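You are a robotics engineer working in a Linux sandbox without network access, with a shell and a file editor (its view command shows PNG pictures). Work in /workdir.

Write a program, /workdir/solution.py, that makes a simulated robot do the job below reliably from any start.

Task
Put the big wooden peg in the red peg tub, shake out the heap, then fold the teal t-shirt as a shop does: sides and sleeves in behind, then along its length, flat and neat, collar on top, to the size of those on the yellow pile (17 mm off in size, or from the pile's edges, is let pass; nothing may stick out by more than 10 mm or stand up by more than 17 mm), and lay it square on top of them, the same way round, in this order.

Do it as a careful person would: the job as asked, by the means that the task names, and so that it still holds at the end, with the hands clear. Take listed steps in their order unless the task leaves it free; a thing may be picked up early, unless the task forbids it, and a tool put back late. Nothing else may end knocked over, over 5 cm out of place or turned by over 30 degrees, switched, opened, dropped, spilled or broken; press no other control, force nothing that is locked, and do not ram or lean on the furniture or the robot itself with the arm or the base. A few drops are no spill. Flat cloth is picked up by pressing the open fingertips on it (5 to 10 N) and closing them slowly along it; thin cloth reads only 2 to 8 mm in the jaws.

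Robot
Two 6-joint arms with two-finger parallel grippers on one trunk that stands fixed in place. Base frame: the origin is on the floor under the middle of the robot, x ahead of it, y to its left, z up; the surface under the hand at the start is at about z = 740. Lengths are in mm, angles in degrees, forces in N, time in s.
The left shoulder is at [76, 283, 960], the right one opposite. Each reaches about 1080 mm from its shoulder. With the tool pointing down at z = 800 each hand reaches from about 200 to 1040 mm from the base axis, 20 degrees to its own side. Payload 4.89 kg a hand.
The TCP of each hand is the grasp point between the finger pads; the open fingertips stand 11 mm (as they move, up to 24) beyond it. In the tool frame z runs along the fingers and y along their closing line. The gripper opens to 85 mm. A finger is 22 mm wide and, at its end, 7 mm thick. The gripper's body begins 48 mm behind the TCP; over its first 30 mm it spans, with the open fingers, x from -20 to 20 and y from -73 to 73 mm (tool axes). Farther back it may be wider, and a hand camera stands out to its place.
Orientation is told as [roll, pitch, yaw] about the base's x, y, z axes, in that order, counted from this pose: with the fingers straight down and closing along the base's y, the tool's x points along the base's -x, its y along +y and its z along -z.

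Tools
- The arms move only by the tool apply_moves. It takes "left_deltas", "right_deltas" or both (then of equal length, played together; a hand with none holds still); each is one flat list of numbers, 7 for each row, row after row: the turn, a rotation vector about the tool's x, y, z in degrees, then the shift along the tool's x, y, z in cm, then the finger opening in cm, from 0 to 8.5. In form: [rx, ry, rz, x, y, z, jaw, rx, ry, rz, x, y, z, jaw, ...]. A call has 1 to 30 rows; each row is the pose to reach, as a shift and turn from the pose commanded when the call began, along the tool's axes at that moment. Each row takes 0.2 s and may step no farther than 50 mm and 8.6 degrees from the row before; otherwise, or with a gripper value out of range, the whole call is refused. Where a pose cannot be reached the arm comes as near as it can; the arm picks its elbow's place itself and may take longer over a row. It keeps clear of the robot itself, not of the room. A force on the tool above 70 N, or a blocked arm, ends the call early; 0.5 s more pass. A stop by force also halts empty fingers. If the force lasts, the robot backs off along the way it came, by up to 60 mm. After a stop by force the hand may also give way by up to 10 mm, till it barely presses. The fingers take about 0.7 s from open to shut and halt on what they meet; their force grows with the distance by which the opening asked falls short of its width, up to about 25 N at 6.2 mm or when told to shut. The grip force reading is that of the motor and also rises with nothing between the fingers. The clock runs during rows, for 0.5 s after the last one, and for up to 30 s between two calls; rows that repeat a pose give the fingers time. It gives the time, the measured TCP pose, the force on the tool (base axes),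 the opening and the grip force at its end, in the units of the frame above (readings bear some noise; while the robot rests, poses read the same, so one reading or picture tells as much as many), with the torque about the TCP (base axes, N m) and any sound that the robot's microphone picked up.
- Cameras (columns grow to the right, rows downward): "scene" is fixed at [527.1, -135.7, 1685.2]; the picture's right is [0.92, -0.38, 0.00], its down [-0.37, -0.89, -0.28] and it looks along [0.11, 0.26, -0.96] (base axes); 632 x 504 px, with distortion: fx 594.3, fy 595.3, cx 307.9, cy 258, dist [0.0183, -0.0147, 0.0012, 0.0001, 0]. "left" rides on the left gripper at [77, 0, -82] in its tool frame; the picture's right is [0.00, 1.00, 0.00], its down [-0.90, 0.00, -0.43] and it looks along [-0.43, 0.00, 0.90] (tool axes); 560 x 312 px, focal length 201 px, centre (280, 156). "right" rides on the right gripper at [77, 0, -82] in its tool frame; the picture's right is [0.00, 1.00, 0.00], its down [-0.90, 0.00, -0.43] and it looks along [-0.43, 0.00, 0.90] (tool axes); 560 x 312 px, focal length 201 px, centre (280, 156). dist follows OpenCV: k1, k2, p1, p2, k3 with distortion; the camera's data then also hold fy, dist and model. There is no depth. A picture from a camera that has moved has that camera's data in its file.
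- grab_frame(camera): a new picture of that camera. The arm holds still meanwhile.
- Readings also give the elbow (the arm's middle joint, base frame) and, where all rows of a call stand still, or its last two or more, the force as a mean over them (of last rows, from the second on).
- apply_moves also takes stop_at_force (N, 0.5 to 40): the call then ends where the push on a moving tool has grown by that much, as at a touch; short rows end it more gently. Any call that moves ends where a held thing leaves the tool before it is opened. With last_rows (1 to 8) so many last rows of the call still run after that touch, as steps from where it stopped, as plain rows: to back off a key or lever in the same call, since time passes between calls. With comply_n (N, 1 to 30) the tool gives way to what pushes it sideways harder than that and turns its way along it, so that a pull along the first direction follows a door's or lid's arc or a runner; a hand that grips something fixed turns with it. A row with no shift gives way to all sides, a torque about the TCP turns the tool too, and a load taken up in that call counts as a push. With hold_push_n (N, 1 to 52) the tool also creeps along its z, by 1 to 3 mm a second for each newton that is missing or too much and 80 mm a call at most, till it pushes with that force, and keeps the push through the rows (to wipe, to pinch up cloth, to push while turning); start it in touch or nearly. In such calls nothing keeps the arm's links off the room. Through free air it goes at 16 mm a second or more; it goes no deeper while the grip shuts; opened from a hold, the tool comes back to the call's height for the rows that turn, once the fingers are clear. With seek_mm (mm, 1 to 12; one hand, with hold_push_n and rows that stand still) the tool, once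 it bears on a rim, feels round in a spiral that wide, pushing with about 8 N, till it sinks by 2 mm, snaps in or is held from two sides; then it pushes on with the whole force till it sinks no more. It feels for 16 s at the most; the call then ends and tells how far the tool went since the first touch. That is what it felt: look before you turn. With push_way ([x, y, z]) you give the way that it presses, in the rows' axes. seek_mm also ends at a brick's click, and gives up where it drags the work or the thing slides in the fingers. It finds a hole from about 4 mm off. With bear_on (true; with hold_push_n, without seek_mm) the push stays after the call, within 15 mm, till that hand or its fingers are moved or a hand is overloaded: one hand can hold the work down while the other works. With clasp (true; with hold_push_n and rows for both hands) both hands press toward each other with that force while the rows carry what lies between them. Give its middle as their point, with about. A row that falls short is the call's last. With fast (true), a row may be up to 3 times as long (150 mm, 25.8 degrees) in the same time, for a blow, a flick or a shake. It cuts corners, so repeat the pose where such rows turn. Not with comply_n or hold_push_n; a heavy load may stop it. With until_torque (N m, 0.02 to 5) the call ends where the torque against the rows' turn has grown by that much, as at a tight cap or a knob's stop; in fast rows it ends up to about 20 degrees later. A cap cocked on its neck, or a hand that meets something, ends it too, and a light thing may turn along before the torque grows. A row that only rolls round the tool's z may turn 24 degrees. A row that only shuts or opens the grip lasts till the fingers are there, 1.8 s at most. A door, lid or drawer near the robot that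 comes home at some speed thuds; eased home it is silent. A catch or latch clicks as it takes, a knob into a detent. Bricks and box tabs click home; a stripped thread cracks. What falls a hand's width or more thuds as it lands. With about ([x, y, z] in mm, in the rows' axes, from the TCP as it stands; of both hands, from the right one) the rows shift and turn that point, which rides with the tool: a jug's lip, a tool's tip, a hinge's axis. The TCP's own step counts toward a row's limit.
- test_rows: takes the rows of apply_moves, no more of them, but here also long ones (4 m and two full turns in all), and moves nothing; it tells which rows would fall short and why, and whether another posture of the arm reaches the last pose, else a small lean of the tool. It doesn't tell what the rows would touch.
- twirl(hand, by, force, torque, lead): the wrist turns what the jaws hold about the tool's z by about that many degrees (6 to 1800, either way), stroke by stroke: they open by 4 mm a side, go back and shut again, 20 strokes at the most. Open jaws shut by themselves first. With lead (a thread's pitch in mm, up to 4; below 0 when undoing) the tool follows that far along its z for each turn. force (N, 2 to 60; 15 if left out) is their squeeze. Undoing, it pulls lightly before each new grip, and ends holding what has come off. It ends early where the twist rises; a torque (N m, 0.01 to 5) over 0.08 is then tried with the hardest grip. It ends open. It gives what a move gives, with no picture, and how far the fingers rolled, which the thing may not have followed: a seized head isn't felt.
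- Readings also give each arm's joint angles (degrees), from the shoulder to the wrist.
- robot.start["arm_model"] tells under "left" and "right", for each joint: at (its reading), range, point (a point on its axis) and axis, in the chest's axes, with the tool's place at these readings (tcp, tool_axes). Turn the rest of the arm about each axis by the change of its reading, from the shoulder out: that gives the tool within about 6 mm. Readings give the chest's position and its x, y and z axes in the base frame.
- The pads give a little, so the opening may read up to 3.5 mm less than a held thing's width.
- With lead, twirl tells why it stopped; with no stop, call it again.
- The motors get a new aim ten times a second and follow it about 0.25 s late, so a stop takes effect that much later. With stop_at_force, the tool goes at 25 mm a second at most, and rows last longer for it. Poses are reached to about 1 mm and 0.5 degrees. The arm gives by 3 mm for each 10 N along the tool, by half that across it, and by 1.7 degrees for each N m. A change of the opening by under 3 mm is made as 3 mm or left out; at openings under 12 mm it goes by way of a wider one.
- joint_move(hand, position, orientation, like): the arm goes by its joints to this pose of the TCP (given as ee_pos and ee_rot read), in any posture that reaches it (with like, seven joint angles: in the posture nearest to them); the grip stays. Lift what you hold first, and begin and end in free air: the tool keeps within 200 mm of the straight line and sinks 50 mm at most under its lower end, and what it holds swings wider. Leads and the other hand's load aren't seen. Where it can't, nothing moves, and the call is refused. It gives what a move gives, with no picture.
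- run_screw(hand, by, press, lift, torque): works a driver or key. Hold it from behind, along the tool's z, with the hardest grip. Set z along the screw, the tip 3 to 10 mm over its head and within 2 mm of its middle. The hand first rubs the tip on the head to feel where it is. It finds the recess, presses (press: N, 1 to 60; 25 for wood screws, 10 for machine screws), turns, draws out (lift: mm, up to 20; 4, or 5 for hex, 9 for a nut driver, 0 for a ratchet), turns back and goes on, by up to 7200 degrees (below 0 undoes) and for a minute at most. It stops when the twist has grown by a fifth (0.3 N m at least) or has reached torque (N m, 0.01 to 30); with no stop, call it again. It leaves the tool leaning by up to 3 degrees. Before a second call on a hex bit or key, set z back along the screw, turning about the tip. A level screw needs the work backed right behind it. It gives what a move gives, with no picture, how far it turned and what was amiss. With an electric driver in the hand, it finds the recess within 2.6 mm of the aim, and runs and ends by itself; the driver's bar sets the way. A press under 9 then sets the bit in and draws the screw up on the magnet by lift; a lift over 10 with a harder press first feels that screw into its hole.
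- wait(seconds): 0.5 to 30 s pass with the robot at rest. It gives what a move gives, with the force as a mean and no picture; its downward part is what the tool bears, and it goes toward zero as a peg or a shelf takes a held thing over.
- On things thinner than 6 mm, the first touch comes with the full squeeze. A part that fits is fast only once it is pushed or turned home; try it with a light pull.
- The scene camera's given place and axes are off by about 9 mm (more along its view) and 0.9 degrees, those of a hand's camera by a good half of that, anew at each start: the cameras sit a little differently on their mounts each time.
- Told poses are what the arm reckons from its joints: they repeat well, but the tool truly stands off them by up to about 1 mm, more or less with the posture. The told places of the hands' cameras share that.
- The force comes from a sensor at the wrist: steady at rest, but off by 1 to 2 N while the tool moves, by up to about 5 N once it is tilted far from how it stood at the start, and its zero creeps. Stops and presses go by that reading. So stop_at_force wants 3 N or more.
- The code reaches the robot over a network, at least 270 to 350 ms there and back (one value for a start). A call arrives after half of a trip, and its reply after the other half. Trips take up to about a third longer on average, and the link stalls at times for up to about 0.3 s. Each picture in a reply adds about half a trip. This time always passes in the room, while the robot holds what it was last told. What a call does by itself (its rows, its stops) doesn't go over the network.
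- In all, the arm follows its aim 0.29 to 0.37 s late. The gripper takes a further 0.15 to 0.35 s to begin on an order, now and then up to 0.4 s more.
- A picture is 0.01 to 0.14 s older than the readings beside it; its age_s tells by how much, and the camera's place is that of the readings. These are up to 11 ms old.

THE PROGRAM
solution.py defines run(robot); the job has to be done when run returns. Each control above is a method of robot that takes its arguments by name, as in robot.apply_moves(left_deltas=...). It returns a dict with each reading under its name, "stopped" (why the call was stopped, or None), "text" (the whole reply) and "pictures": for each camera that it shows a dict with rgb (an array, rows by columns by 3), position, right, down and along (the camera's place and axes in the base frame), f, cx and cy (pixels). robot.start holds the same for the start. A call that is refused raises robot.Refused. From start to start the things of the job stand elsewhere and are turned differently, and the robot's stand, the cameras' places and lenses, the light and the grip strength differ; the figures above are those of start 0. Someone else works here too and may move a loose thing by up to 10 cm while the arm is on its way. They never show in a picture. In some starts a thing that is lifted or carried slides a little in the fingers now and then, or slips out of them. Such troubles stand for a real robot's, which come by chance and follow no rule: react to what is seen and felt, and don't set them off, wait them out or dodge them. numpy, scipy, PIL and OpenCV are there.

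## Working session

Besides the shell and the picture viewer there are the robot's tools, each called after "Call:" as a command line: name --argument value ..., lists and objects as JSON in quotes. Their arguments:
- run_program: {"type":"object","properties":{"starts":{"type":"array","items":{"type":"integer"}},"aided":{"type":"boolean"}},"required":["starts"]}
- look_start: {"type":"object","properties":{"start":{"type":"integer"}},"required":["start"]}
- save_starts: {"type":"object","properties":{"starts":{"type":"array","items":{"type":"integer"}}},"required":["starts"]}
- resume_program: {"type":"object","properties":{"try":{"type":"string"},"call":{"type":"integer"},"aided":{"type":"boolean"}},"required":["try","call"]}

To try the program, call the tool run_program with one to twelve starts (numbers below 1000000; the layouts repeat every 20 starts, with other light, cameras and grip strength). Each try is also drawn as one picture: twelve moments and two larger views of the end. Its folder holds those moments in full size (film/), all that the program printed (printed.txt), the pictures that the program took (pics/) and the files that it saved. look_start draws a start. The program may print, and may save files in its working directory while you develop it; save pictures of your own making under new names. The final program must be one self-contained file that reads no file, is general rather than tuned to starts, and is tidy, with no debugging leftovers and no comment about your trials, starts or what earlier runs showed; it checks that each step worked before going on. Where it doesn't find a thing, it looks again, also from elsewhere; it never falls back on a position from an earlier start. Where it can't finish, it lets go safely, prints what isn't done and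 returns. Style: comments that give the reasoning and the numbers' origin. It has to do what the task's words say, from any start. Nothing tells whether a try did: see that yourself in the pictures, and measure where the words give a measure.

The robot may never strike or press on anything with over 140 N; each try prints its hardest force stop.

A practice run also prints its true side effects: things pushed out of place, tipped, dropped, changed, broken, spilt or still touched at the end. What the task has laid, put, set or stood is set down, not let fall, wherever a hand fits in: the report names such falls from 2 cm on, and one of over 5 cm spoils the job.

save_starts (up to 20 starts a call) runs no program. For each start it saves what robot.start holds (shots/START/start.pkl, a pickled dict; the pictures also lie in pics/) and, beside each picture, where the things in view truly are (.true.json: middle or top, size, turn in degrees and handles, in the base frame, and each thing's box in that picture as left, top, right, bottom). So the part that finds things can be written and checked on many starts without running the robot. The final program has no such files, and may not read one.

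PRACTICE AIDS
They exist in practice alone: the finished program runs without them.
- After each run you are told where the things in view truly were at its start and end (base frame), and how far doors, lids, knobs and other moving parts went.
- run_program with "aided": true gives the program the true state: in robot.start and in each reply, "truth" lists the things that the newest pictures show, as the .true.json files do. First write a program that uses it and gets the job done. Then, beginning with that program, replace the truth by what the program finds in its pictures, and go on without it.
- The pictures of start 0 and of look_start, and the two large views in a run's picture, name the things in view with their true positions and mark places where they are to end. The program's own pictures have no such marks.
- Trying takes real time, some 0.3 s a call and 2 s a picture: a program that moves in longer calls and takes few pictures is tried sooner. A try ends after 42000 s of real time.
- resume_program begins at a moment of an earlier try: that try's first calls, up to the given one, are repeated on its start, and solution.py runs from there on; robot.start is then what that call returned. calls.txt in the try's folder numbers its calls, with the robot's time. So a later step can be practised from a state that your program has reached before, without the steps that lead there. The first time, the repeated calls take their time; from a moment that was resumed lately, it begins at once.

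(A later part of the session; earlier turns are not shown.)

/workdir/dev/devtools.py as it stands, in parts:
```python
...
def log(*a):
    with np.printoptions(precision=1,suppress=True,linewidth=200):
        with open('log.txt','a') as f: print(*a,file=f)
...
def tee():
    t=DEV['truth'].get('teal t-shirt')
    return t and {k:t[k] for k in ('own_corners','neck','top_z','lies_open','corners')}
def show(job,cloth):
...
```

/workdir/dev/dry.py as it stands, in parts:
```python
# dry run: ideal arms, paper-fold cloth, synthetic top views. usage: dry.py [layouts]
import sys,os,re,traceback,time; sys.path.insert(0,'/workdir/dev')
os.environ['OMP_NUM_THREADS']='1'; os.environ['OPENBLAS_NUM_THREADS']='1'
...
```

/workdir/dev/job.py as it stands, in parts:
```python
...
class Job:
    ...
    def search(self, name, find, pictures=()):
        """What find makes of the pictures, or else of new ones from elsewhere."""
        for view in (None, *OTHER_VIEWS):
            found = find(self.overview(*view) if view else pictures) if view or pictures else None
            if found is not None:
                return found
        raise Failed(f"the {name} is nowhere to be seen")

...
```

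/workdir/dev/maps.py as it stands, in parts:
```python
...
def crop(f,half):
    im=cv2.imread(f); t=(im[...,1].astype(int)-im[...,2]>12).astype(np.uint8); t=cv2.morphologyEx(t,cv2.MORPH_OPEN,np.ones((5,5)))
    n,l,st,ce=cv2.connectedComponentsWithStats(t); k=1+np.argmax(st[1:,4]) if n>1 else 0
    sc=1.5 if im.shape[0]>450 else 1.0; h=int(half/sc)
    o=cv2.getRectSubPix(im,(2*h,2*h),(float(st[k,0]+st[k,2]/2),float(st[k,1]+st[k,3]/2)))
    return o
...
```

Call:
run_program --starts '[220,221,224,226,228,230,231,232,235,237,238,239]' --aided true

```text
start 220: the program ran to its end; ended at 312 s after 145 calls; force stops 0; side effects: none; picture: runs/018_start220/film.png
truly, at the start (base frame, mm): big wooden peg middle [618.0, 34.0, 748.0], turned -111.0 degrees; tub top [664.0, 274.0, 744.0], turned -102.0 degrees; teal t-shirt middle [741.0, -142.0, 772.0], its own corners (two of the hem, then the upper outer ends) [[745.0, -221.0, 741.0], [736.0, -149.0, 741.0], [839.0, -93.0, 741.0], [664.0, -197.0, 741.0]], the middle of its top edge [763.0, -58.0, 745.0], 20% lying open; folded yellow t-shirt middle [703.0, -410.0, 781.0], turned -80.0 degrees; folded yellow t-shirt middle [699.0, -417.0, 760.0], turned -83.0 degrees; airing board middle [703.0, -415.0, 745.0], turned -81.0 degrees; red peg tub middle [664.0, 274.0, 760.0], turned -102.0 degrees
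truly, at the end (base frame, mm): big wooden peg middle [661.0, 275.0, 752.0], turned 167.0 degrees; tub top [664.0, 274.0, 744.0], turned -102.0 degrees; teal t-shirt middle [695.0, -405.0, 806.0], its own corners (two of the hem, then the upper outer ends) [[790.0, -340.0, 797.0], [804.0, -404.0, 796.0], [682.0, -382.0, 800.0], [701.0, -425.0, 806.0]], the middle of its top edge [793.0, -387.0, 824.0], 26% lying open; red peg tub middle [664.0, 274.0, 760.0], turned -102.0 degrees; folded yellow t-shirt middle [704.0, -410.0, 781.0], turned -80.0 degrees; folded yellow t-shirt middle [699.0, -417.0, 760.0], turned -83.0 degrees; airing board middle [703.0, -415.0, 745.0], turned -81.0 degrees
[101,100,107] [98,101,98] [97,96,95,98,103,103,102] [90,91,90,89,84,81,81] 837.0

start 221: the program ran to its end; ended at 311 s after 142 calls; force stops 0; side effects: none; picture: runs/018_start221/film.png
truly, at the start (base frame, mm): big wooden peg middle [571.0, 235.0, 748.0], turned 60.0 degrees; tub top [701.0, 423.0, 744.0], turned -68.0 degrees; teal t-shirt middle [709.0, 2.0, 772.0], its own corners (two of the hem, then the upper outer ends) [[705.0, 81.0, 741.0], [713.0, 9.0, 741.0], [611.0, -48.0, 741.0], [786.0, 57.0, 741.0]], the middle of its top edge [687.0, -82.0, 745.0], 20% lying open; red peg tub middle [701.0, 423.0, 760.0], turned -68.0 degrees; folded yellow t-shirt middle [683.0, -363.0, 781.0], turned -100.0 degrees; folded yellow t-shirt middle [677.0, -368.0, 760.0], turned -103.0 degrees; airing board middle [681.0, -368.0, 745.0], turned -102.0 degrees
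truly, at the end (base frame, mm): big wooden peg middle [700.0, 424.0, 752.0], turned 22.0 degrees; tub top [701.0, 423.0, 744.0], turned -68.0 degrees; teal t-shirt middle [631.0, -377.0, 800.0], its own corners (two of the hem, then the upper outer ends) [[758.0, -284.0, 804.0], [759.0, -418.0, 809.0], [662.0, -332.0, 809.0], [485.0, -330.0, 742.0]], the middle of its top edge [675.0, -390.0, 816.0], 32% lying open; folded yellow t-shirt middle [683.0, -363.0, 781.0], turned -100.0 degrees; folded yellow t-shirt middle [677.0, -368.0, 760.0], turned -103.0 degrees; airing board middle [681.0, -368.0, 745.0], turned -102.0 degrees; red peg tub middle [701.0, 423.0, 760.0], turned -68.0 degrees
[86,88,90] [128,179,158] [73,77,84,92,97,100,69] [117,115,111,110,104,102,91] 839.0

start 224: the program ran to its end; ended at 320 s after 148 calls; force stops 0; side effects: none; picture: runs/018_start224/film.png
truly, at the start (base frame, mm): big wooden peg middle [591.0, 243.0, 748.0], turned -85.0 degrees; tub top [667.0, 390.0, 744.0], turned -107.0 degrees; teal t-shirt middle [741.0, 8.0, 772.0], its own corners (two of the hem, then the upper outer ends) [[745.0, -71.0, 741.0], [737.0, 1.0, 741.0], [839.0, 57.0, 741.0], [664.0, -47.0, 741.0]], the middle of its top edge [763.0, 92.0, 745.0], 20% lying open; red peg tub middle [667.0, 390.0, 760.0], turned -107.0 degrees; folded yellow t-shirt middle [785.0, -275.0, 781.0], turned -65.0 degrees; folded yellow t-shirt middle [783.0, -282.0, 760.0], turned -68.0 degrees; airing board middle [786.0, -280.0, 745.0], turned -66.0 degrees
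truly, at the end (base frame, mm): big wooden peg middle [669.0, 389.0, 752.0], turned -16.0 degrees; teal t-shirt middle [775.0, -274.0, 810.0], its own corners (two of the hem, then the upper outer ends) [[856.0, -210.0, 803.0], [864.0, -259.0, 808.0], [761.0, -237.0, 804.0], [802.0, -297.0, 799.0]], the middle of its top edge [865.0, -245.0, 816.0], 24% lying open; red peg tub middle [667.0, 390.0, 760.0], turned -107.0 degrees; folded yellow t-shirt middle [786.0, -275.0, 781.0], turned -65.0 degrees; folded yellow t-shirt middle [783.0, -282.0, 760.0], turned -68.0 degrees
[97,98,94] [99,101,95] [107,107,103,103,99,93,89] [85,84,85,84,84,78,72] 847.0

start 226: the program ran to its end; ended at 296 s after 143 calls; force stops 0; side effects: none; picture: runs/018_start226/film.png
truly, at the start (base frame, mm): big wooden peg middle [445.0, 244.0, 748.0], turned -87.0 degrees; tub top [519.0, 401.0, 744.0], turned -91.0 degrees; teal t-shirt middle [559.0, 2.0, 772.0], its own corners (two of the hem, then the upper outer ends) [[555.0, 81.0, 741.0], [563.0, 9.0, 741.0], [461.0, -48.0, 741.0], [636.0, 57.0, 741.0]], the middle of its top edge [537.0, -82.0, 745.0], 20% lying open; red peg tub middle [519.0, 401.0, 760.0], turned -91.0 degrees; folded yellow t-shirt middle [536.0, -334.0, 781.0], turned -68.0 degrees; folded yellow t-shirt middle [533.0, -342.0, 760.0], turned -71.0 degrees; airing board middle [536.0, -339.0, 745.0], turned -69.0 degrees
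truly, at the end (base frame, mm): big wooden peg middle [521.0, 399.0, 752.0], turned -1.0 degrees; tub top [519.0, 401.0, 744.0], turned -91.0 degrees; teal t-shirt middle [527.0, -340.0, 807.0], its own corners (two of the hem, then the upper outer ends) [[625.0, -274.0, 808.0], [634.0, -323.0, 803.0], [530.0, -314.0, 807.0], [562.0, -380.0, 801.0]], the middle of its top edge [589.0, -288.0, 823.0], 25% lying open; folded yellow t-shirt middle [536.0, -334.0, 781.0], turned -68.0 degrees; folded yellow t-shirt middle [533.0, -342.0, 760.0], turned -71.0 degrees; red peg tub middle [519.0, 401.0, 760.0], turned -91.0 degrees; airing board middle [536.0, -339.0, 745.0], turned -69.0 degrees
[106,101,99] [100,103,100] [86,88,90,90,88,85,76] [87,88,89,89,88,89,89] 843.0

start 228: the program ran to its end; ended at 302 s after 141 calls; force stops 0; side effects: none; picture: runs/018_start228/film.png
truly, at the start (base frame, mm): big wooden peg middle [463.0, 213.0, 748.0], turned -98.0 degrees; tub top [538.0, 402.0, 744.0], turned -77.0 degrees; teal t-shirt middle [591.0, 8.0, 772.0], its own corners (two of the hem, then the upper outer ends) [[595.0, -71.0, 741.0], [587.0, 1.0, 741.0], [689.0, 57.0, 741.0], [514.0, -47.0, 741.0]], the middle of its top edge [613.0, 92.0, 745.0], 20% lying open; red peg tub middle [538.0, 402.0, 760.0], turned -77.0 degrees; folded yellow t-shirt middle [634.0, -281.0, 781.0], turned -113.0 degrees; folded yellow t-shirt middle [627.0, -284.0, 760.0], turned -116.0 degrees; airing board middle [631.0, -285.0, 745.0], turned -115.0 degrees
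truly, at the end (base frame, mm): big wooden peg middle [535.0, 404.0, 752.0], turned -166.0 degrees; tub top [538.0, 404.0, 744.0], turned -77.0 degrees; teal t-shirt middle [618.0, -276.0, 805.0], its own corners (two of the hem, then the upper outer ends) [[723.0, -295.0, 803.0], [713.0, -329.0, 805.0], [634.0, -232.0, 812.0], [617.0, -321.0, 800.0]], the middle of its top edge [690.0, -321.0, 814.0], 27% lying open; folded yellow t-shirt middle [635.0, -281.0, 781.0], turned -113.0 degrees; red peg tub middle [538.0, 404.0, 760.0], turned -77.0 degrees; folded yellow t-shirt middle [627.0, -284.0, 760.0], turned -116.0 degrees; airing board middle [631.0, -285.0, 745.0], turned -115.0 degrees
[92,95,105] [118,114,109] [89,90,92,91,91,92,91] [102,103,100,97,91,84,77] 844.0

start 230: the program ran to its end; ended at 296 s after 142 calls; force stops 0; side effects: none; picture: runs/018_start230/film.png
truly, at the start (base frame, mm): big wooden peg middle [537.0, 317.0, 748.0], turned 47.0 degrees; tub top [606.0, 442.0, 744.0], turned -103.0 degrees; teal t-shirt middle [659.0, 52.0, 772.0], its own corners (two of the hem, then the upper outer ends) [[655.0, 131.0, 741.0], [663.0, 59.0, 741.0], [561.0, 3.0, 741.0], [736.0, 107.0, 741.0]], the middle of its top edge [637.0, -32.0, 745.0], 20% lying open; red peg tub middle [606.0, 442.0, 760.0], turned -103.0 degrees; folded yellow t-shirt middle [638.0, -216.0, 781.0], turned -88.0 degrees; folded yellow t-shirt middle [633.0, -222.0, 760.0], turned -91.0 degrees; airing board middle [637.0, -221.0, 745.0], turned -89.0 degrees
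truly, at the end (base frame, mm): big wooden peg middle [606.0, 443.0, 752.0], turned -13.0 degrees; tub top [607.0, 442.0, 744.0], turned -104.0 degrees; teal t-shirt middle [623.0, -215.0, 806.0], its own corners (two of the hem, then the upper outer ends) [[729.0, -198.0, 810.0], [726.0, -230.0, 802.0], [622.0, -184.0, 809.0], [634.0, -267.0, 800.0]], the middle of its top edge [706.0, -215.0, 809.0], 24% lying open; folded yellow t-shirt middle [640.0, -216.0, 781.0], turned -88.0 degrees; red peg tub middle [607.0, 442.0, 760.0], turned -104.0 degrees; folded yellow t-shirt middle [633.0, -222.0, 760.0], turned -91.0 degrees; airing board middle [637.0, -221.0, 745.0], turned -89.0 degrees
[96,94,92] [106,111,108] [89,93,93,93,91,88,86] [87,87,87,86,86,85,85] 838.0

start 231: the program ran to its end; ended at 300 s after 142 calls; force stops 0; side effects: none; picture: runs/018_start231/film.png
truly, at the start (base frame, mm): big wooden peg middle [390.0, 191.0, 748.0], turned 130.0 degrees; tub top [500.0, 391.0, 744.0], turned -84.0 degrees; teal t-shirt middle [541.0, 8.0, 772.0], its own corners (two of the hem, then the upper outer ends) [[545.0, -71.0, 741.0], [537.0, 1.0, 741.0], [639.0, 57.0, 741.0], [464.0, -47.0, 741.0]], the middle of its top edge [563.0, 92.0, 745.0], 20% lying open; red peg tub middle [500.0, 391.0, 760.0], turned -84.0 degrees; folded yellow t-shirt middle [581.0, -279.0, 781.0], turned -87.0 degrees; folded yellow t-shirt middle [576.0, -285.0, 760.0], turned -90.0 degrees; airing board middle [580.0, -284.0, 745.0], turned -88.0 degrees
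truly, at the end (base frame, mm): big wooden peg middle [498.0, 389.0, 752.0], turned -174.0 degrees; tub top [500.0, 391.0, 744.0], turned -84.0 degrees; teal t-shirt middle [571.0, -276.0, 807.0], its own corners (two of the hem, then the upper outer ends) [[675.0, -246.0, 805.0], [683.0, -300.0, 793.0], [554.0, -266.0, 801.0], [583.0, -291.0, 797.0]], the middle of its top edge [672.0, -268.0, 814.0], 26% lying open; folded yellow t-shirt middle [581.0, -279.0, 781.0], turned -87.0 degrees; red peg tub middle [500.0, 391.0, 760.0], turned -84.0 degrees; folded yellow t-shirt middle [576.0, -285.0, 760.0], turned -90.0 degrees; airing board middle [580.0, -284.0, 745.0], turned -88.0 degrees
[100,96,107] [99,104,100] [97,97,96,97,95,93,90] [90,90,90,90,88,88,91] 837.0

start 232: the program ran to its end; ended at 304 s after 142 calls; force stops 0; side effects: none; picture: runs/018_start232/film.png
truly, at the start (base frame, mm): big wooden peg middle [492.0, 115.0, 748.0], turned -82.0 degrees; tub top [571.0, 312.0, 744.0], turned -91.0 degrees; teal t-shirt middle [591.0, -92.0, 772.0], its own corners (two of the hem, then the upper outer ends) [[595.0, -171.0, 741.0], [586.0, -99.0, 741.0], [689.0, -43.0, 741.0], [514.0, -147.0, 741.0]], the middle of its top edge [613.0, -8.0, 745.0], 20% lying open; red peg tub middle [571.0, 312.0, 760.0], turned -91.0 degrees; folded yellow t-shirt middle [575.0, -373.0, 781.0], turned -78.0 degrees; folded yellow t-shirt middle [571.0, -380.0, 760.0], turned -81.0 degrees; airing board middle [575.0, -378.0, 745.0], turned -79.0 degrees
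truly, at the end (base frame, mm): big wooden peg middle [573.0, 311.0, 752.0], turned -1.0 degrees; tub top [571.0, 312.0, 744.0], turned -91.0 degrees; teal t-shirt middle [566.0, -370.0, 806.0], its own corners (two of the hem, then the upper outer ends) [[658.0, -305.0, 797.0], [673.0, -367.0, 802.0], [550.0, -316.0, 805.0], [579.0, -404.0, 799.0]], the middle of its top edge [663.0, -350.0, 822.0], 27% lying open; folded yellow t-shirt middle [576.0, -373.0, 781.0], turned -78.0 degrees; folded yellow t-shirt middle [571.0, -380.0, 760.0], turned -81.0 degrees; red peg tub middle [571.0, 312.0, 760.0], turned -91.0 degrees; airing board middle [575.0, -378.0, 745.0], turned -79.0 degrees
[103,101,106] [96,99,97] [100,102,99,99,98,102,101] [93,94,95,94,94,90,86] 834.0

start 235: the program ran to its end; ended at 304 s after 142 calls; force stops 0; side effects: none; picture: runs/018_start235/film.png
truly, at the start (base frame, mm): big wooden peg middle [567.0, 110.0, 748.0], turned -97.0 degrees; tub top [682.0, 318.0, 744.0], turned -119.0 degrees; teal t-shirt middle [691.0, -92.0, 772.0], its own corners (two of the hem, then the upper outer ends) [[695.0, -171.0, 741.0], [686.0, -99.0, 741.0], [789.0, -43.0, 741.0], [614.0, -147.0, 741.0]], the middle of its top edge [713.0, -8.0, 745.0], 20% lying open; folded yellow t-shirt middle [722.0, -347.0, 781.0], turned -75.0 degrees; folded yellow t-shirt middle [718.0, -354.0, 760.0], turned -78.0 degrees; red peg tub middle [682.0, 318.0, 760.0], turned -119.0 degrees; airing board middle [722.0, -352.0, 745.0], turned -76.0 degrees
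truly, at the end (base frame, mm): big wooden peg middle [685.0, 316.0, 752.0], turned -29.0 degrees; tub top [682.0, 318.0, 744.0], turned -119.0 degrees; teal t-shirt middle [715.0, -352.0, 806.0], its own corners (two of the hem, then the upper outer ends) [[806.0, -292.0, 800.0], [826.0, -363.0, 798.0], [710.0, -312.0, 808.0], [743.0, -386.0, 800.0]], the middle of its top edge [810.0, -334.0, 808.0], 25% lying open; red peg tub middle [682.0, 318.0, 760.0], turned -119.0 degrees; folded yellow t-shirt middle [722.0, -347.0, 781.0], turned -75.0 degrees; folded yellow t-shirt middle [718.0, -354.0, 760.0], turned -78.0 degrees; airing board middle [722.0, -352.0, 745.0], turned -76.0 degrees
[102,99,102] [103,105,99] [90,91,92,91,88,86,87] [91,91,90,90,91,94,98] 839.0

start 237: the program ran to its end; ended at 306 s after 141 calls; force stops 0; side effects: none; picture: runs/018_start237/film.png
truly, at the start (base frame, mm): big wooden peg middle [502.0, 260.0, 748.0], turned 26.0 degrees; tub top [650.0, 463.0, 744.0], turned -118.0 degrees; teal t-shirt middle [641.0, 58.0, 772.0], its own corners (two of the hem, then the upper outer ends) [[645.0, -21.0, 741.0], [637.0, 51.0, 741.0], [739.0, 107.0, 741.0], [564.0, 3.0, 741.0]], the middle of its top edge [663.0, 142.0, 745.0], 20% lying open; red peg tub middle [650.0, 463.0, 760.0], turned -118.0 degrees; folded yellow t-shirt middle [673.0, -226.0, 781.0], turned -82.0 degrees; folded yellow t-shirt middle [669.0, -232.0, 760.0], turned -85.0 degrees; airing board middle [673.0, -231.0, 745.0], turned -84.0 degrees
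truly, at the end (base frame, mm): big wooden peg middle [651.0, 463.0, 752.0], turned -28.0 degrees; tub top [650.0, 463.0, 744.0], turned -118.0 degrees; teal t-shirt middle [659.0, -229.0, 806.0], its own corners (two of the hem, then the upper outer ends) [[741.0, -210.0, 797.0], [766.0, -233.0, 802.0], [646.0, -182.0, 813.0], [694.0, -273.0, 800.0]], the middle of its top edge [747.0, -231.0, 804.0], 25% lying open; folded yellow t-shirt middle [673.0, -226.0, 781.0], turned -82.0 degrees; folded yellow t-shirt middle [669.0, -232.0, 760.0], turned -85.0 degrees; red peg tub middle [650.0, 463.0, 760.0], turned -118.0 degrees; airing board middle [673.0, -231.0, 745.0], turned -84.0 degrees
[95,97,96] [110,106,100] [82,85,88,89,89,88,81] [101,99,96,93,89,82,81] 840.0

start 238: the program ran to its end; ended at 317 s after 143 calls; force stops 0; side effects: none; picture: runs/018_start238/film.png
truly, at the start (base frame, mm): big wooden peg middle [560.0, 277.0, 748.0], turned -84.0 degrees; tub top [692.0, 484.0, 744.0], turned -101.0 degrees; teal t-shirt middle [709.0, 52.0, 772.0], its own corners (two of the hem, then the upper outer ends) [[705.0, 131.0, 741.0], [713.0, 59.0, 741.0], [611.0, 2.0, 741.0], [786.0, 107.0, 741.0]], the middle of its top edge [687.0, -32.0, 745.0], 20% lying open; folded yellow t-shirt middle [690.0, -202.0, 781.0], turned -100.0 degrees; folded yellow t-shirt middle [683.0, -207.0, 760.0], turned -103.0 degrees; red peg tub middle [692.0, 484.0, 760.0], turned -101.0 degrees; airing board middle [688.0, -207.0, 745.0], turned -101.0 degrees
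truly, at the end (base frame, mm): big wooden peg middle [693.0, 483.0, 752.0], turned -12.0 degrees; tub top [692.0, 484.0, 744.0], turned -101.0 degrees; teal t-shirt middle [679.0, -200.0, 805.0], its own corners (two of the hem, then the upper outer ends) [[795.0, -202.0, 803.0], [775.0, -253.0, 805.0], [693.0, -169.0, 803.0], [671.0, -257.0, 800.0]], the middle of its top edge [766.0, -224.0, 798.0], 26% lying open; folded yellow t-shirt middle [690.0, -202.0, 781.0], turned -100.0 degrees; folded yellow t-shirt middle [683.0, -207.0, 760.0], turned -103.0 degrees; airing board middle [688.0, -207.0, 745.0], turned -101.0 degrees; red peg tub middle [692.0, 484.0, 760.0], turned -101.0 degrees
[108,104,98] [107,107,102] [98,94,95,95,93,90,85] [90,90,92,92,92,90,90] 834.0

start 239: the program ran to its end; ended at 311 s after 143 calls; force stops 0; side effects: none; picture: runs/018_start239/film.png
truly, at the start (base frame, mm): big wooden peg middle [619.0, 162.0, 748.0], turned -83.0 degrees; tub top [762.0, 360.0, 744.0], turned -118.0 degrees; teal t-shirt middle [759.0, -48.0, 772.0], its own corners (two of the hem, then the upper outer ends) [[755.0, 31.0, 741.0], [763.0, -41.0, 741.0], [661.0, -98.0, 741.0], [836.0, 7.0, 741.0]], the middle of its top edge [737.0, -132.0, 745.0], 20% lying open; red peg tub middle [762.0, 360.0, 760.0], turned -118.0 degrees; folded yellow t-shirt middle [755.0, -327.0, 781.0], turned -58.0 degrees; folded yellow t-shirt middle [753.0, -335.0, 760.0], turned -61.0 degrees; airing board middle [756.0, -332.0, 745.0], turned -59.0 degrees
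truly, at the end (base frame, mm): big wooden peg middle [762.0, 359.0, 752.0], turned -28.0 degrees; tub top [762.0, 360.0, 744.0], turned -118.0 degrees; teal t-shirt middle [745.0, -333.0, 807.0], its own corners (two of the hem, then the upper outer ends) [[825.0, -251.0, 809.0], [846.0, -289.0, 801.0], [780.0, -327.0, 798.0], [776.0, -374.0, 801.0]], the middle of its top edge [814.0, -287.0, 814.0], 26% lying open; folded yellow t-shirt middle [755.0, -327.0, 781.0], turned -58.0 degrees; folded yellow t-shirt middle [753.0, -335.0, 760.0], turned -61.0 degrees; airing board middle [756.0, -332.0, 745.0], turned -59.0 degrees; red peg tub middle [762.0, 360.0, 760.0], turned -118.0 degrees
[130,100,105] [104,104,100] [107,93,92,92,93,91,99] [90,91,92,90,88,85,82] 846.0
```

```bash
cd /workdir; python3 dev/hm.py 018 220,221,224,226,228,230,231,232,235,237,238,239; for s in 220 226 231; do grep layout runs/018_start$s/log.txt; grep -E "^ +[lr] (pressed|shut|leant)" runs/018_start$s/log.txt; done
```

```text
220 pct 10/50/90/99 [20. 30. 38. 44.] true top 46.0
221 pct 10/50/90/99 [14. 27. 44. 56.] true top 48.0
224 pct 10/50/90/99 [30. 39. 50. 56.] true top 56.0
226 pct 10/50/90/99 [21. 32. 40. 48.] true top 52.0
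228 pct 10/50/90/99 [21. 27. 34. 46.] true top 53.0
230 pct 10/50/90/99 [21. 28. 39. 50.] true top 47.0
231 pct 10/50/90/99 [22. 30. 38. 45.] true top 46.0
232 pct 10/50/90/99 [21. 28. 39. 50.] true top 43.0
235 pct 10/50/90/99 [24. 32. 38. 45.] true top 48.0
237 pct 10/50/90/99 [22. 30. 39. 57.] true top 49.0
238 pct 10/50/90/99 [18. 28. 34. 42.] true top 43.0
239 pct 10/50/90/99 [20. 28. 38. 50.] true top 55.0
layout 0 BITE,TILT,PHI,CLEAR,RELEASE 42 30 80 0.5 0
      l pressed 7.5 gap 56.7 tilt 4 in 7.8 out 3.4 Fz 5.6 Fout -0.3 arm 18 
      l shut gap 40.9 tilt 9 in 7.7 out 0.5 Fz 7.9 Fout 1.2 arm 0 
      l shut gap 23.6 tilt 13 in 7.1 out 0.0 Fz 6.4 Fout 2.1 arm 20 
      l shut gap 8.1 tilt 28 in 7.5 out 0.4 Fz 6.7 Fout 1.7 arm -7 
      l leant gap 7.8 tilt 37 in 9.6 out 0.6 Fz 1.6 Fout -0.4 arm -102 
      r pressed 7.8 gap 57.4 tilt 4 in 8.3 out 3.2 Fz 6.8 Fout -1.0 arm 14 
      r shut gap 40.9 tilt 9 in 8.0 out 0.4 Fz 9.5 Fout 2.3 arm -13 
      r shut gap 22.9 tilt 14 in 7.7 out 0.4 Fz 7.1 Fout 1.1 arm -13 
      r shut gap 7.1 tilt 29 in 8.2 out 1.2 Fz 6.5 Fout 1.0 arm -18 
      r leant gap 6.8 tilt 38 in 10.2 out 1.7 Fz 1.7 Fout -0.8 arm -136 
layout 6 BITE,TILT,PHI,CLEAR,RELEASE 32 15 80 0.5 1
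      l pressed 11.0 gap 46.4 tilt 4 in 11.1 out 7.0 Fz 4.9 Fout -0.1 arm 3 
      l shut gap 34.0 tilt 14 in 12.6 out 2.3 Fz 8.9 Fout 2.7 arm -20 
      l shut gap 21.2 tilt 15 in 9.6 out 2.3 Fz 5.1 Fout 1.5 arm 8 
      l shut gap 7.6 tilt 15 in 9.0 out 5.2 Fz 5.5 Fout 1.5 arm 4 
      l leant gap 7.2 tilt 38 in 11.6 out 2.9 Fz 1.8 Fout -0.6 arm -112 
      r pressed 7.7 gap 46.0 tilt 5 in 7.7 out 3.5 Fz 7.5 Fout 0.1 arm 14 
      r shut gap 34.8 tilt 10 in 7.6 out 0.1 Fz 8.5 Fout 2.7 arm 8 
      r shut gap 20.8 tilt 15 in 7.3 out 0.3 Fz 6.1 Fout 1.7 arm 4 
      r shut gap 7.2 tilt 15 in 7.2 out 3.6 Fz 7.3 Fout 2.4 arm 10 
      r leant gap 6.8 tilt 38 in 9.5 out 1.1 Fz 0.0 Fout 0.4 arm 36 
layout 11 BITE,TILT,PHI,CLEAR,RELEASE 42 30 80 -1 1
      l pressed 8.8 gap 56.8 tilt 4 in 9.1 out 5.0 Fz 5.3 Fout 0.6 arm 32 
      l shut gap 40.0 tilt 11 in 10.9 out 1.6 Fz 7.8 Fout 3.7 arm -27 
      l shut gap 22.4 tilt 18 in 10.4 out 1.2 Fz 8.3 Fout 3.2 arm -24 
      l shut gap 7.2 tilt 30 in 8.5 out 1.4 Fz 6.2 Fout 1.0 arm -44 
      l leant gap 7.2 tilt 24 in 11.2 out 5.5 Fz 3.6 Fout 0.1 arm -22 
      r pressed 8.3 gap 56.8 tilt 4 in 8.6 out 4.1 Fz 6.0 Fout 0.1 arm 36 
      r shut gap 40.4 tilt 11 in 10.1 out 1.1 Fz 7.6 Fout 4.8 arm -15 
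      r shut gap 23.6 tilt 18 in 10.3 out 1.0 Fz 7.9 Fout 3.8 arm -7 
      r shut gap 7.6 tilt 30 in 8.8 out 1.5 Fz 6.0 Fout 2.4 arm 24 
      r leant gap 7.2 tilt 38 in 10.9 out 2.2 Fz 0.8 Fout 0.8 arm 100 
```

View /workdir/v/a.png

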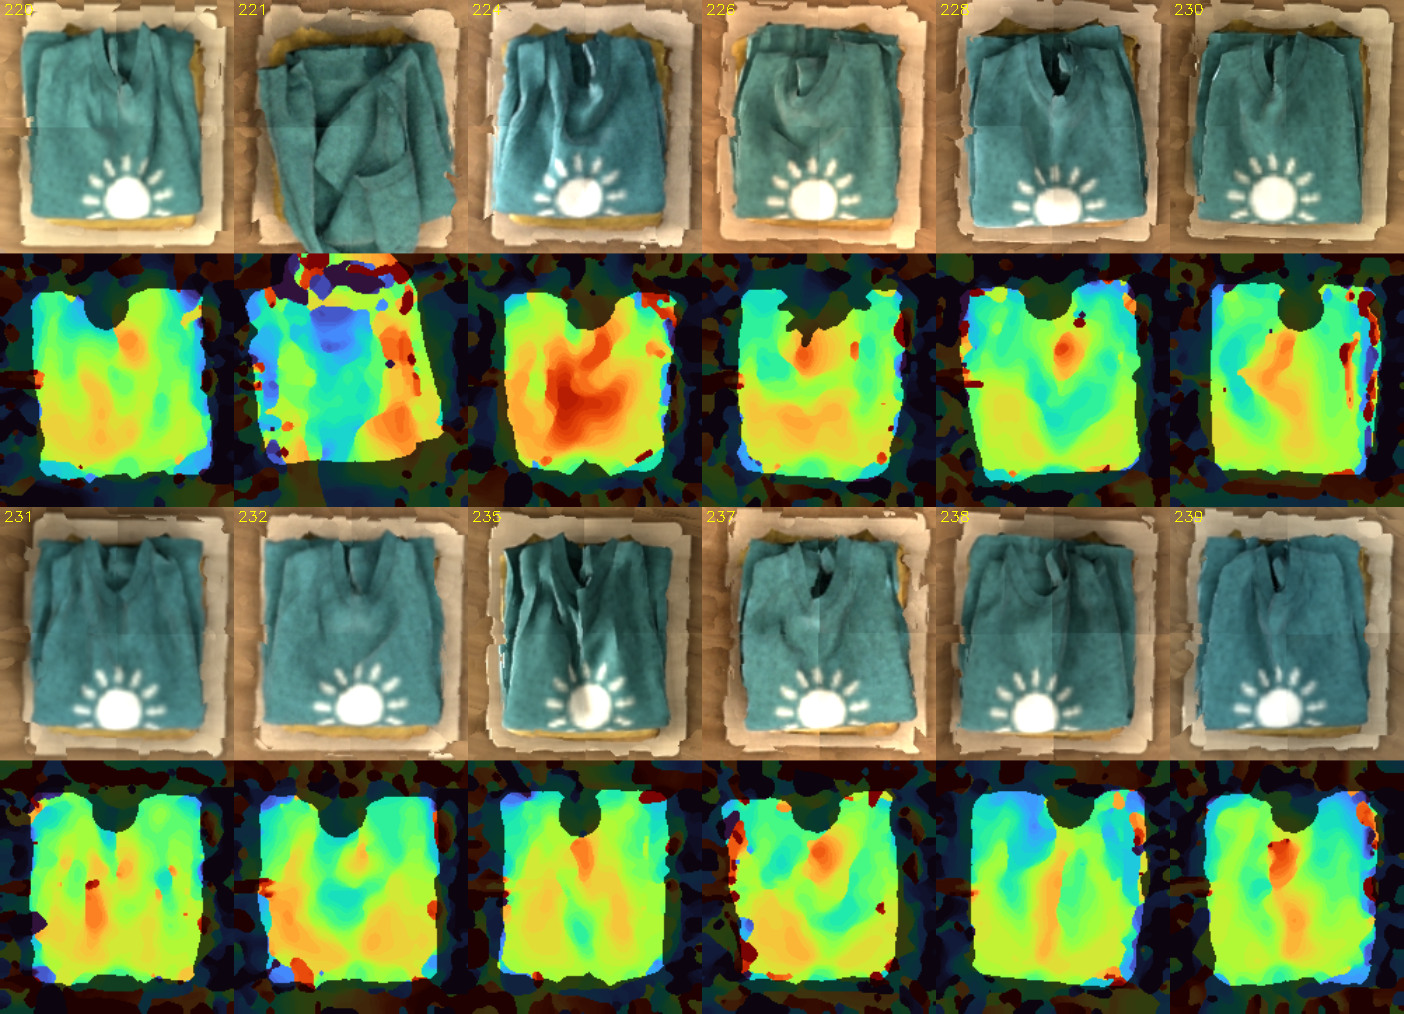

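```bash
cd /workdir; ls runs/018_start232/*.png | sed 's/.*\///' | tr '\n' ' ' | cut -c400-; cat > dev/seq.py <<'E'
# seq.py RUN pattern cols x0,y0,x1,y1 scale
import sys,glob,re,os,cv2,numpy as np
runs=sys.argv[1].split(','); pat=sys.argv[2]; cols=int(sys.argv[3]); x0,y0,x1,y1=map(int,sys.argv[4].split(',')); sc=float(sys.argv[5])
T=[]
for run in runs:
  for f in sorted(glob.glob(f'/workdir/runs/{run.replace(":","_start")}/[0-9]*.png'),key=lambda f:int(os.path.basename(f).split('_')[0])):
    if re.search(pat,os.path.basename(f)):
        im=cv2.imread(f); im=np.clip(im*(135/np.percentile(im[y0:y1,x0:x1,1],75)),0,255).astype(np.uint8)[y0:y1,x0:x1]; im=cv2.resize(im,None,fx=sc,fy=sc,interpolation=cv2.INTER_CUBIC); cv2.putText(im,run[-3:]+' '+os.path.basename(f)[:-4],(3,12),0,0.4,(0,255,255),1); T.append(im)
T+=[T[0]*0]*(-len(T)%cols)
cv2.imwrite('/workdir/v/a.png',np.vstack([np.hstack(T[i:i+cols]) for i in range(0,len(T),cols)]))
E
python3 dev/seq.py 018:232 'pinch|hang|laid|open' 4 100,40,460,312 1.0
```

```text
ht.png 22_sides_left.png 23_sides_right.png 24_across_left.png 25_across_right.png 26_packet_left.png 27_packet_left.png 28_packet_left.png 29_across_right.png 30_pinch_left.png 31_pinch_left.png 32_pinch_left.png 33_pinch_left.png 34_pinch_left.png 35_pinch_right.png 36_pinch_right.png 37_pinch_right.png 38_pinch_right.png 39_pinch_right.png 40_hang_left.png 41_hang_right.png 42_laid_left.png 43_laid_right.png 44_open_left.png 45_open_right.png 46_check_right.png 47_check_right.png 48_check_right.png 49_check_right.png film.png map15_spread.png map17_spread.png map19_spread.png map21_sides.png map23_sides.png map25_across.png map49_check.png 
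```

View /workdir/v/a.png

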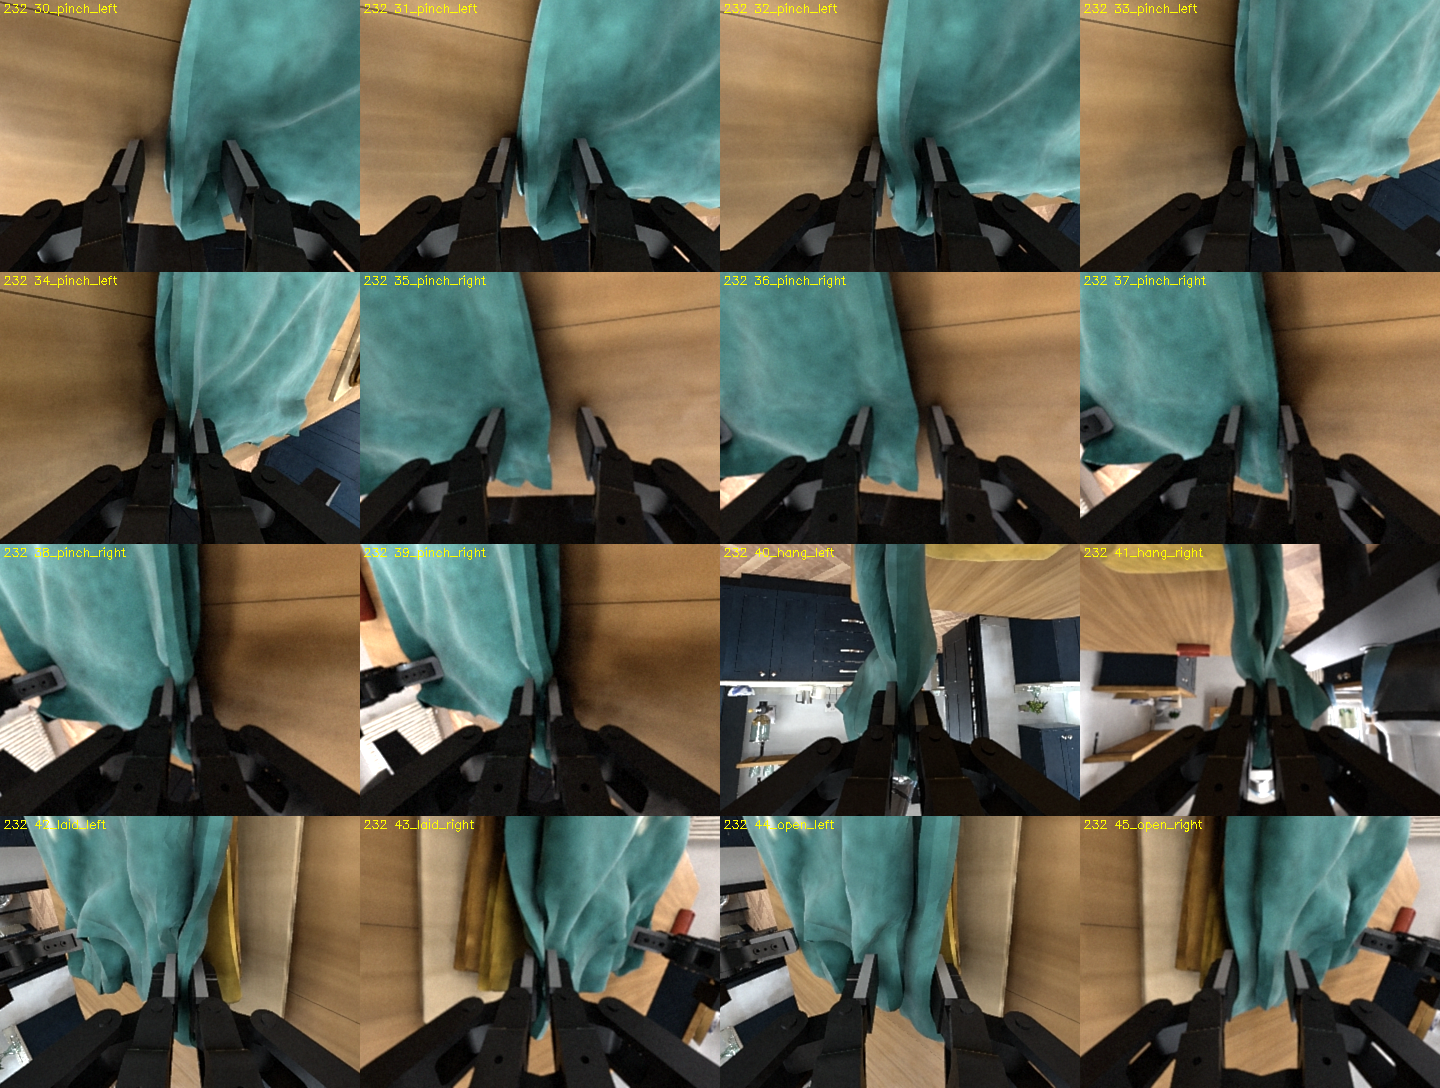

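```bash
cd /workdir; cat > dev/pk.py <<'E'
# pk.py PRE: packet on the table and pinch summary
import sys,glob,re,numpy as np
for run in sorted(glob.glob(f'/workdir/runs/{sys.argv[1]}_start*')):
    L=open(run+'/log.txt').read().split('\n'); out=[run[-3:]]
    try:
        i=max(k for k,l in enumerate(L) if l.startswith('== across'))
        s=[l for l in L[:i] if l.startswith('look')][-1]; out.append('strip top %d'%(float(re.search(r"'top_z': ([\d.]+)",s)[1])-740))
        lk=[l for l in L[i:] if l.startswith('look')]; pr=[l for l in L[i:] if l.startswith('profile')][0]
        k=L.index(pr); T=eval(L[k-1][L[k-1].index('{'):])
        m=re.match(r'profile \[([^\]]*)\] (\S+) ends (\[[^\]]*\]) (\[[^\]]*\]) (\[[^\]]*\])',pr); c=np.array(m[1].split(),float); a=np.radians(float(m[2])); ax=np.array([np.cos(a),np.sin(a)])
        u=lambda p:round((np.array(p[:2])-c)@ax)
        out+=['top',round(T['top_z']-740),'hem u',[u(p) for p in T['own_corners'][:2]],'neck',u(T['neck']),'L',m[3],'W',(np.array(eval(m[4]))+eval(m[5])).tolist()]
        out+=['gaps',re.findall(r'gap ([\d.]+)',[l for l in L[i:] if 'pinched' in l][-1]),re.findall(r'leant gap ([\d.]+)','\n'.join(L)),'h',re.findall(r'pressed ([\d.]+)','\n'.join(L))]
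    except Exception as e: out.append(repr(e))
    print(*[str(o).replace("'",'').replace(', ',',') for o in out])
E
python3 dev/pk.py 018; grep -E "layout|^ +[lr] (pressed|shut|leant)|carried" runs/018_start221/log.txt | tail -13 | cut -c1-220; python3 dev/seq.py 018:221 'packet|pinch|hang|laid' 6 100,40,460,312 0.66
```

```text
220 strip top 38 top 37 hem u [9,20] neck 2 L [214,214,213] W [192,192,188,183,179,179] gaps [4.3,4.3] [7.8,6.8] h [7.5,7.8]
221 strip top 34 top 45 hem u [57,22] neck 9 L [224,223,219] W [197,197,188,182,181,180] gaps [6.0,2.8] [3.2,6.9] h [9.9,7.9]
224 strip top 44 top 40 hem u [15,31] neck 5 L [216,217,220] W [183,185,185,182,183,183] gaps [5.1,4.8] [7.5,6.5] h [9.1,8.6]
226 strip top 36 top 39 hem u [-5,11] neck 13 L [211,218,217] W [180,180,180,177,175,173] gaps [3.2,4.0] [7.2,6.8] h [11.0,7.7]
228 strip top 33 top 38 hem u [15,9] neck 10 L [219,220,218] W [189,190,190,188,185,187] gaps [6.4,2.8] [7.6,7.2] h [10.1,7.0]
230 strip top 35 top 39 hem u [11,19] neck 13 L [214,217,218] W [176,178,179,180,177,176] gaps [4.0,5.6] [6.8,6.8] h [9.5,7.4]
231 strip top 41 top 39 hem u [17,8] neck 8 L [218,220,220] W [180,181,182,182,183,181] gaps [2.4,3.2] [7.2,7.2] h [8.8,8.3]
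232 strip top 28 top 34 hem u [15,12] neck 7 L [217,220,221] W [189,188,187,185,184,184] gaps [3.6,2.5] [6.1,5.8] h [7.4,8.1]
235 strip top 31 top 41 hem u [20,24] neck 7 L [221,225,226] W [181,182,183,181,181,180] gaps [2.8,2.4] [6.8,6.8] h [8.9,7.7]
237 strip top 32 top 39 hem u [23,16] neck 8 L [215,217,217] W [181,182,183,183,183,183] gaps [2.7,2.7] [6.8,6.8] h [7.7,7.5]
238 strip top 37 top 36 hem u [-3,14] neck 6 L [209,211,213] W [184,186,188,187,184,184] gaps [2.9,3.1] [7.3,6.8] h [7.7,7.1]
239 strip top 40 top 40 hem u [8,15] neck 18 L [217,219,219] W [176,179,180,179,179,180] gaps [2.7,2.3] [7.1,7.1] h [9.0,8.6]
    carried t 218.0 w2898 | l [542, 139, 763] y-89 l[36, -4] F[-1.7, 0.1, 1.0] gap 2.8 | r [536, 4, 765] y91 l[41, 4] F[-0.6, 0.3, 0.4] gap 2.4 clr 61
      l pressed 9.9 gap 46.3 tilt 5 in 10.1 out 5.6 Fz 6.7 Fout 0.1 arm 16 
      l shut gap 33.6 tilt 14 in 9.4 out -0.2 Fz 7.9 Fout 0.7 arm 6 
      l shut gap 19.2 tilt 19 in 8.8 out 0.1 Fz 7.4 Fout 1.6 arm 2 
      l shut gap 3.6 tilt 30 in 8.9 out 3.6 Fz 5.7 Fout 0.6 arm -16 
      l leant gap 3.2 tilt 38 in 10.6 out 4.3 Fz 1.6 Fout 0.1 arm -53 
      r pressed 7.9 gap 45.6 tilt 5 in 7.9 out 3.6 Fz 6.1 Fout 1.4 arm 36 
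      r shut gap 34.9 tilt 11 in 7.7 out -0.0 Fz 7.6 Fout 2.4 arm 6 
      r shut gap 20.4 tilt 15 in 7.4 out 0.2 Fz 7.1 Fout 2.5 arm 15 
      r shut gap 7.1 tilt 29 in 7.3 out 0.3 Fz 7.7 Fout 2.5 arm -8 
      r leant gap 6.9 tilt 38 in 9.4 out 0.8 Fz 3.2 Fout 1.5 arm -10 
    carried t 284.4 w4562 | l [545, -265, 992] y-100 l[-9, -52] F[-0.4, -1.3, -0.9] gap 2.8 | r [523, -408, 994] y80 l[9, 52] F[0.1, -1.4, 1.9] gap 6.9 clr 138
    carried t 290.2 w4767 | l [748, -301, 811] y-30 l[-13, -44] F[-0.6, -2.2, -0.8] gap 2.8 | r [723, -442, 811] y0 l[-1, 42] F[0.0, -0.8, 1.6] gap 6.9 clr 127
```

View /workdir/v/a.png

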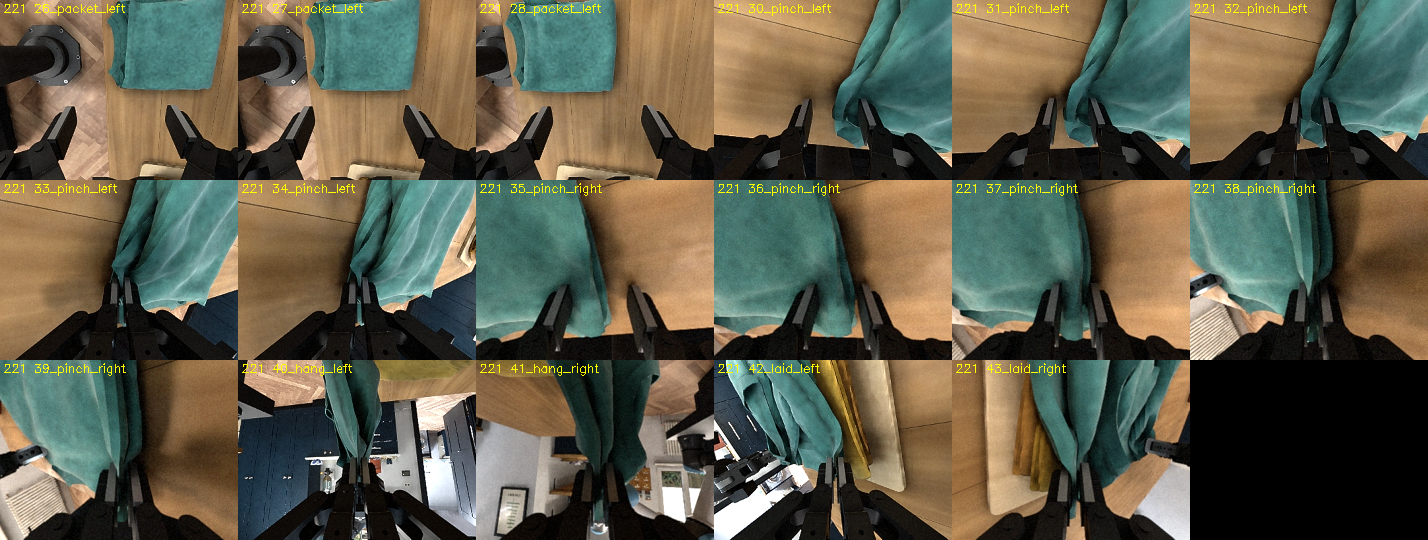

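```bash
cd /workdir; cat > dev/last.py <<'E'
# last.py PRE starts kinds width half: last map of each kind, one column per start
import sys,glob,os,cv2,numpy as np; sys.path.insert(0,'/workdir/dev')
from maps import crop
pre,ss,kinds,w=sys.argv[1],sys.argv[2].split(','),sys.argv[3].split(','),int(sys.argv[4]); n=int(sys.argv[5]) if len(sys.argv)>5 else 6
HALF=dict(spread=260,sides=240,across=130)
cols=[]
for s in ss:
    c=[]
    for k in kinds:
        f=sorted(glob.glob(f'/workdir/runs/{pre}_start{s}/map*_{k}.png'),key=lambda f:int(os.path.basename(f)[3:].split('_')[0]))
        im=cv2.resize(crop(f[-1],HALF.get(k,140)),(w,w),interpolation=cv2.INTER_CUBIC) if f else np.zeros((w,w,3),np.uint8)
        if k=='sides': im=cv2.resize(im,None,fx=1.5,fy=1.5)[:,int(w*.25):int(w*.25)+w]
        cv2.putText(im,s+' '+str(len(f)),(3,12),0,0.4,(0,255,255),1); c.append(im)
    cols.append(np.vstack(c))
cols+=[cols[0]*0]*(-len(cols)%n)
cv2.imwrite('/workdir/v/a.png',np.vstack([np.hstack(cols[i:i+n]) for i in range(0,len(cols),n)]))
E
python3 dev/last.py 018 220,221,224,226,228,230,231,232,235,237,238,239 sides,across 220
```

```text
(no output)
```

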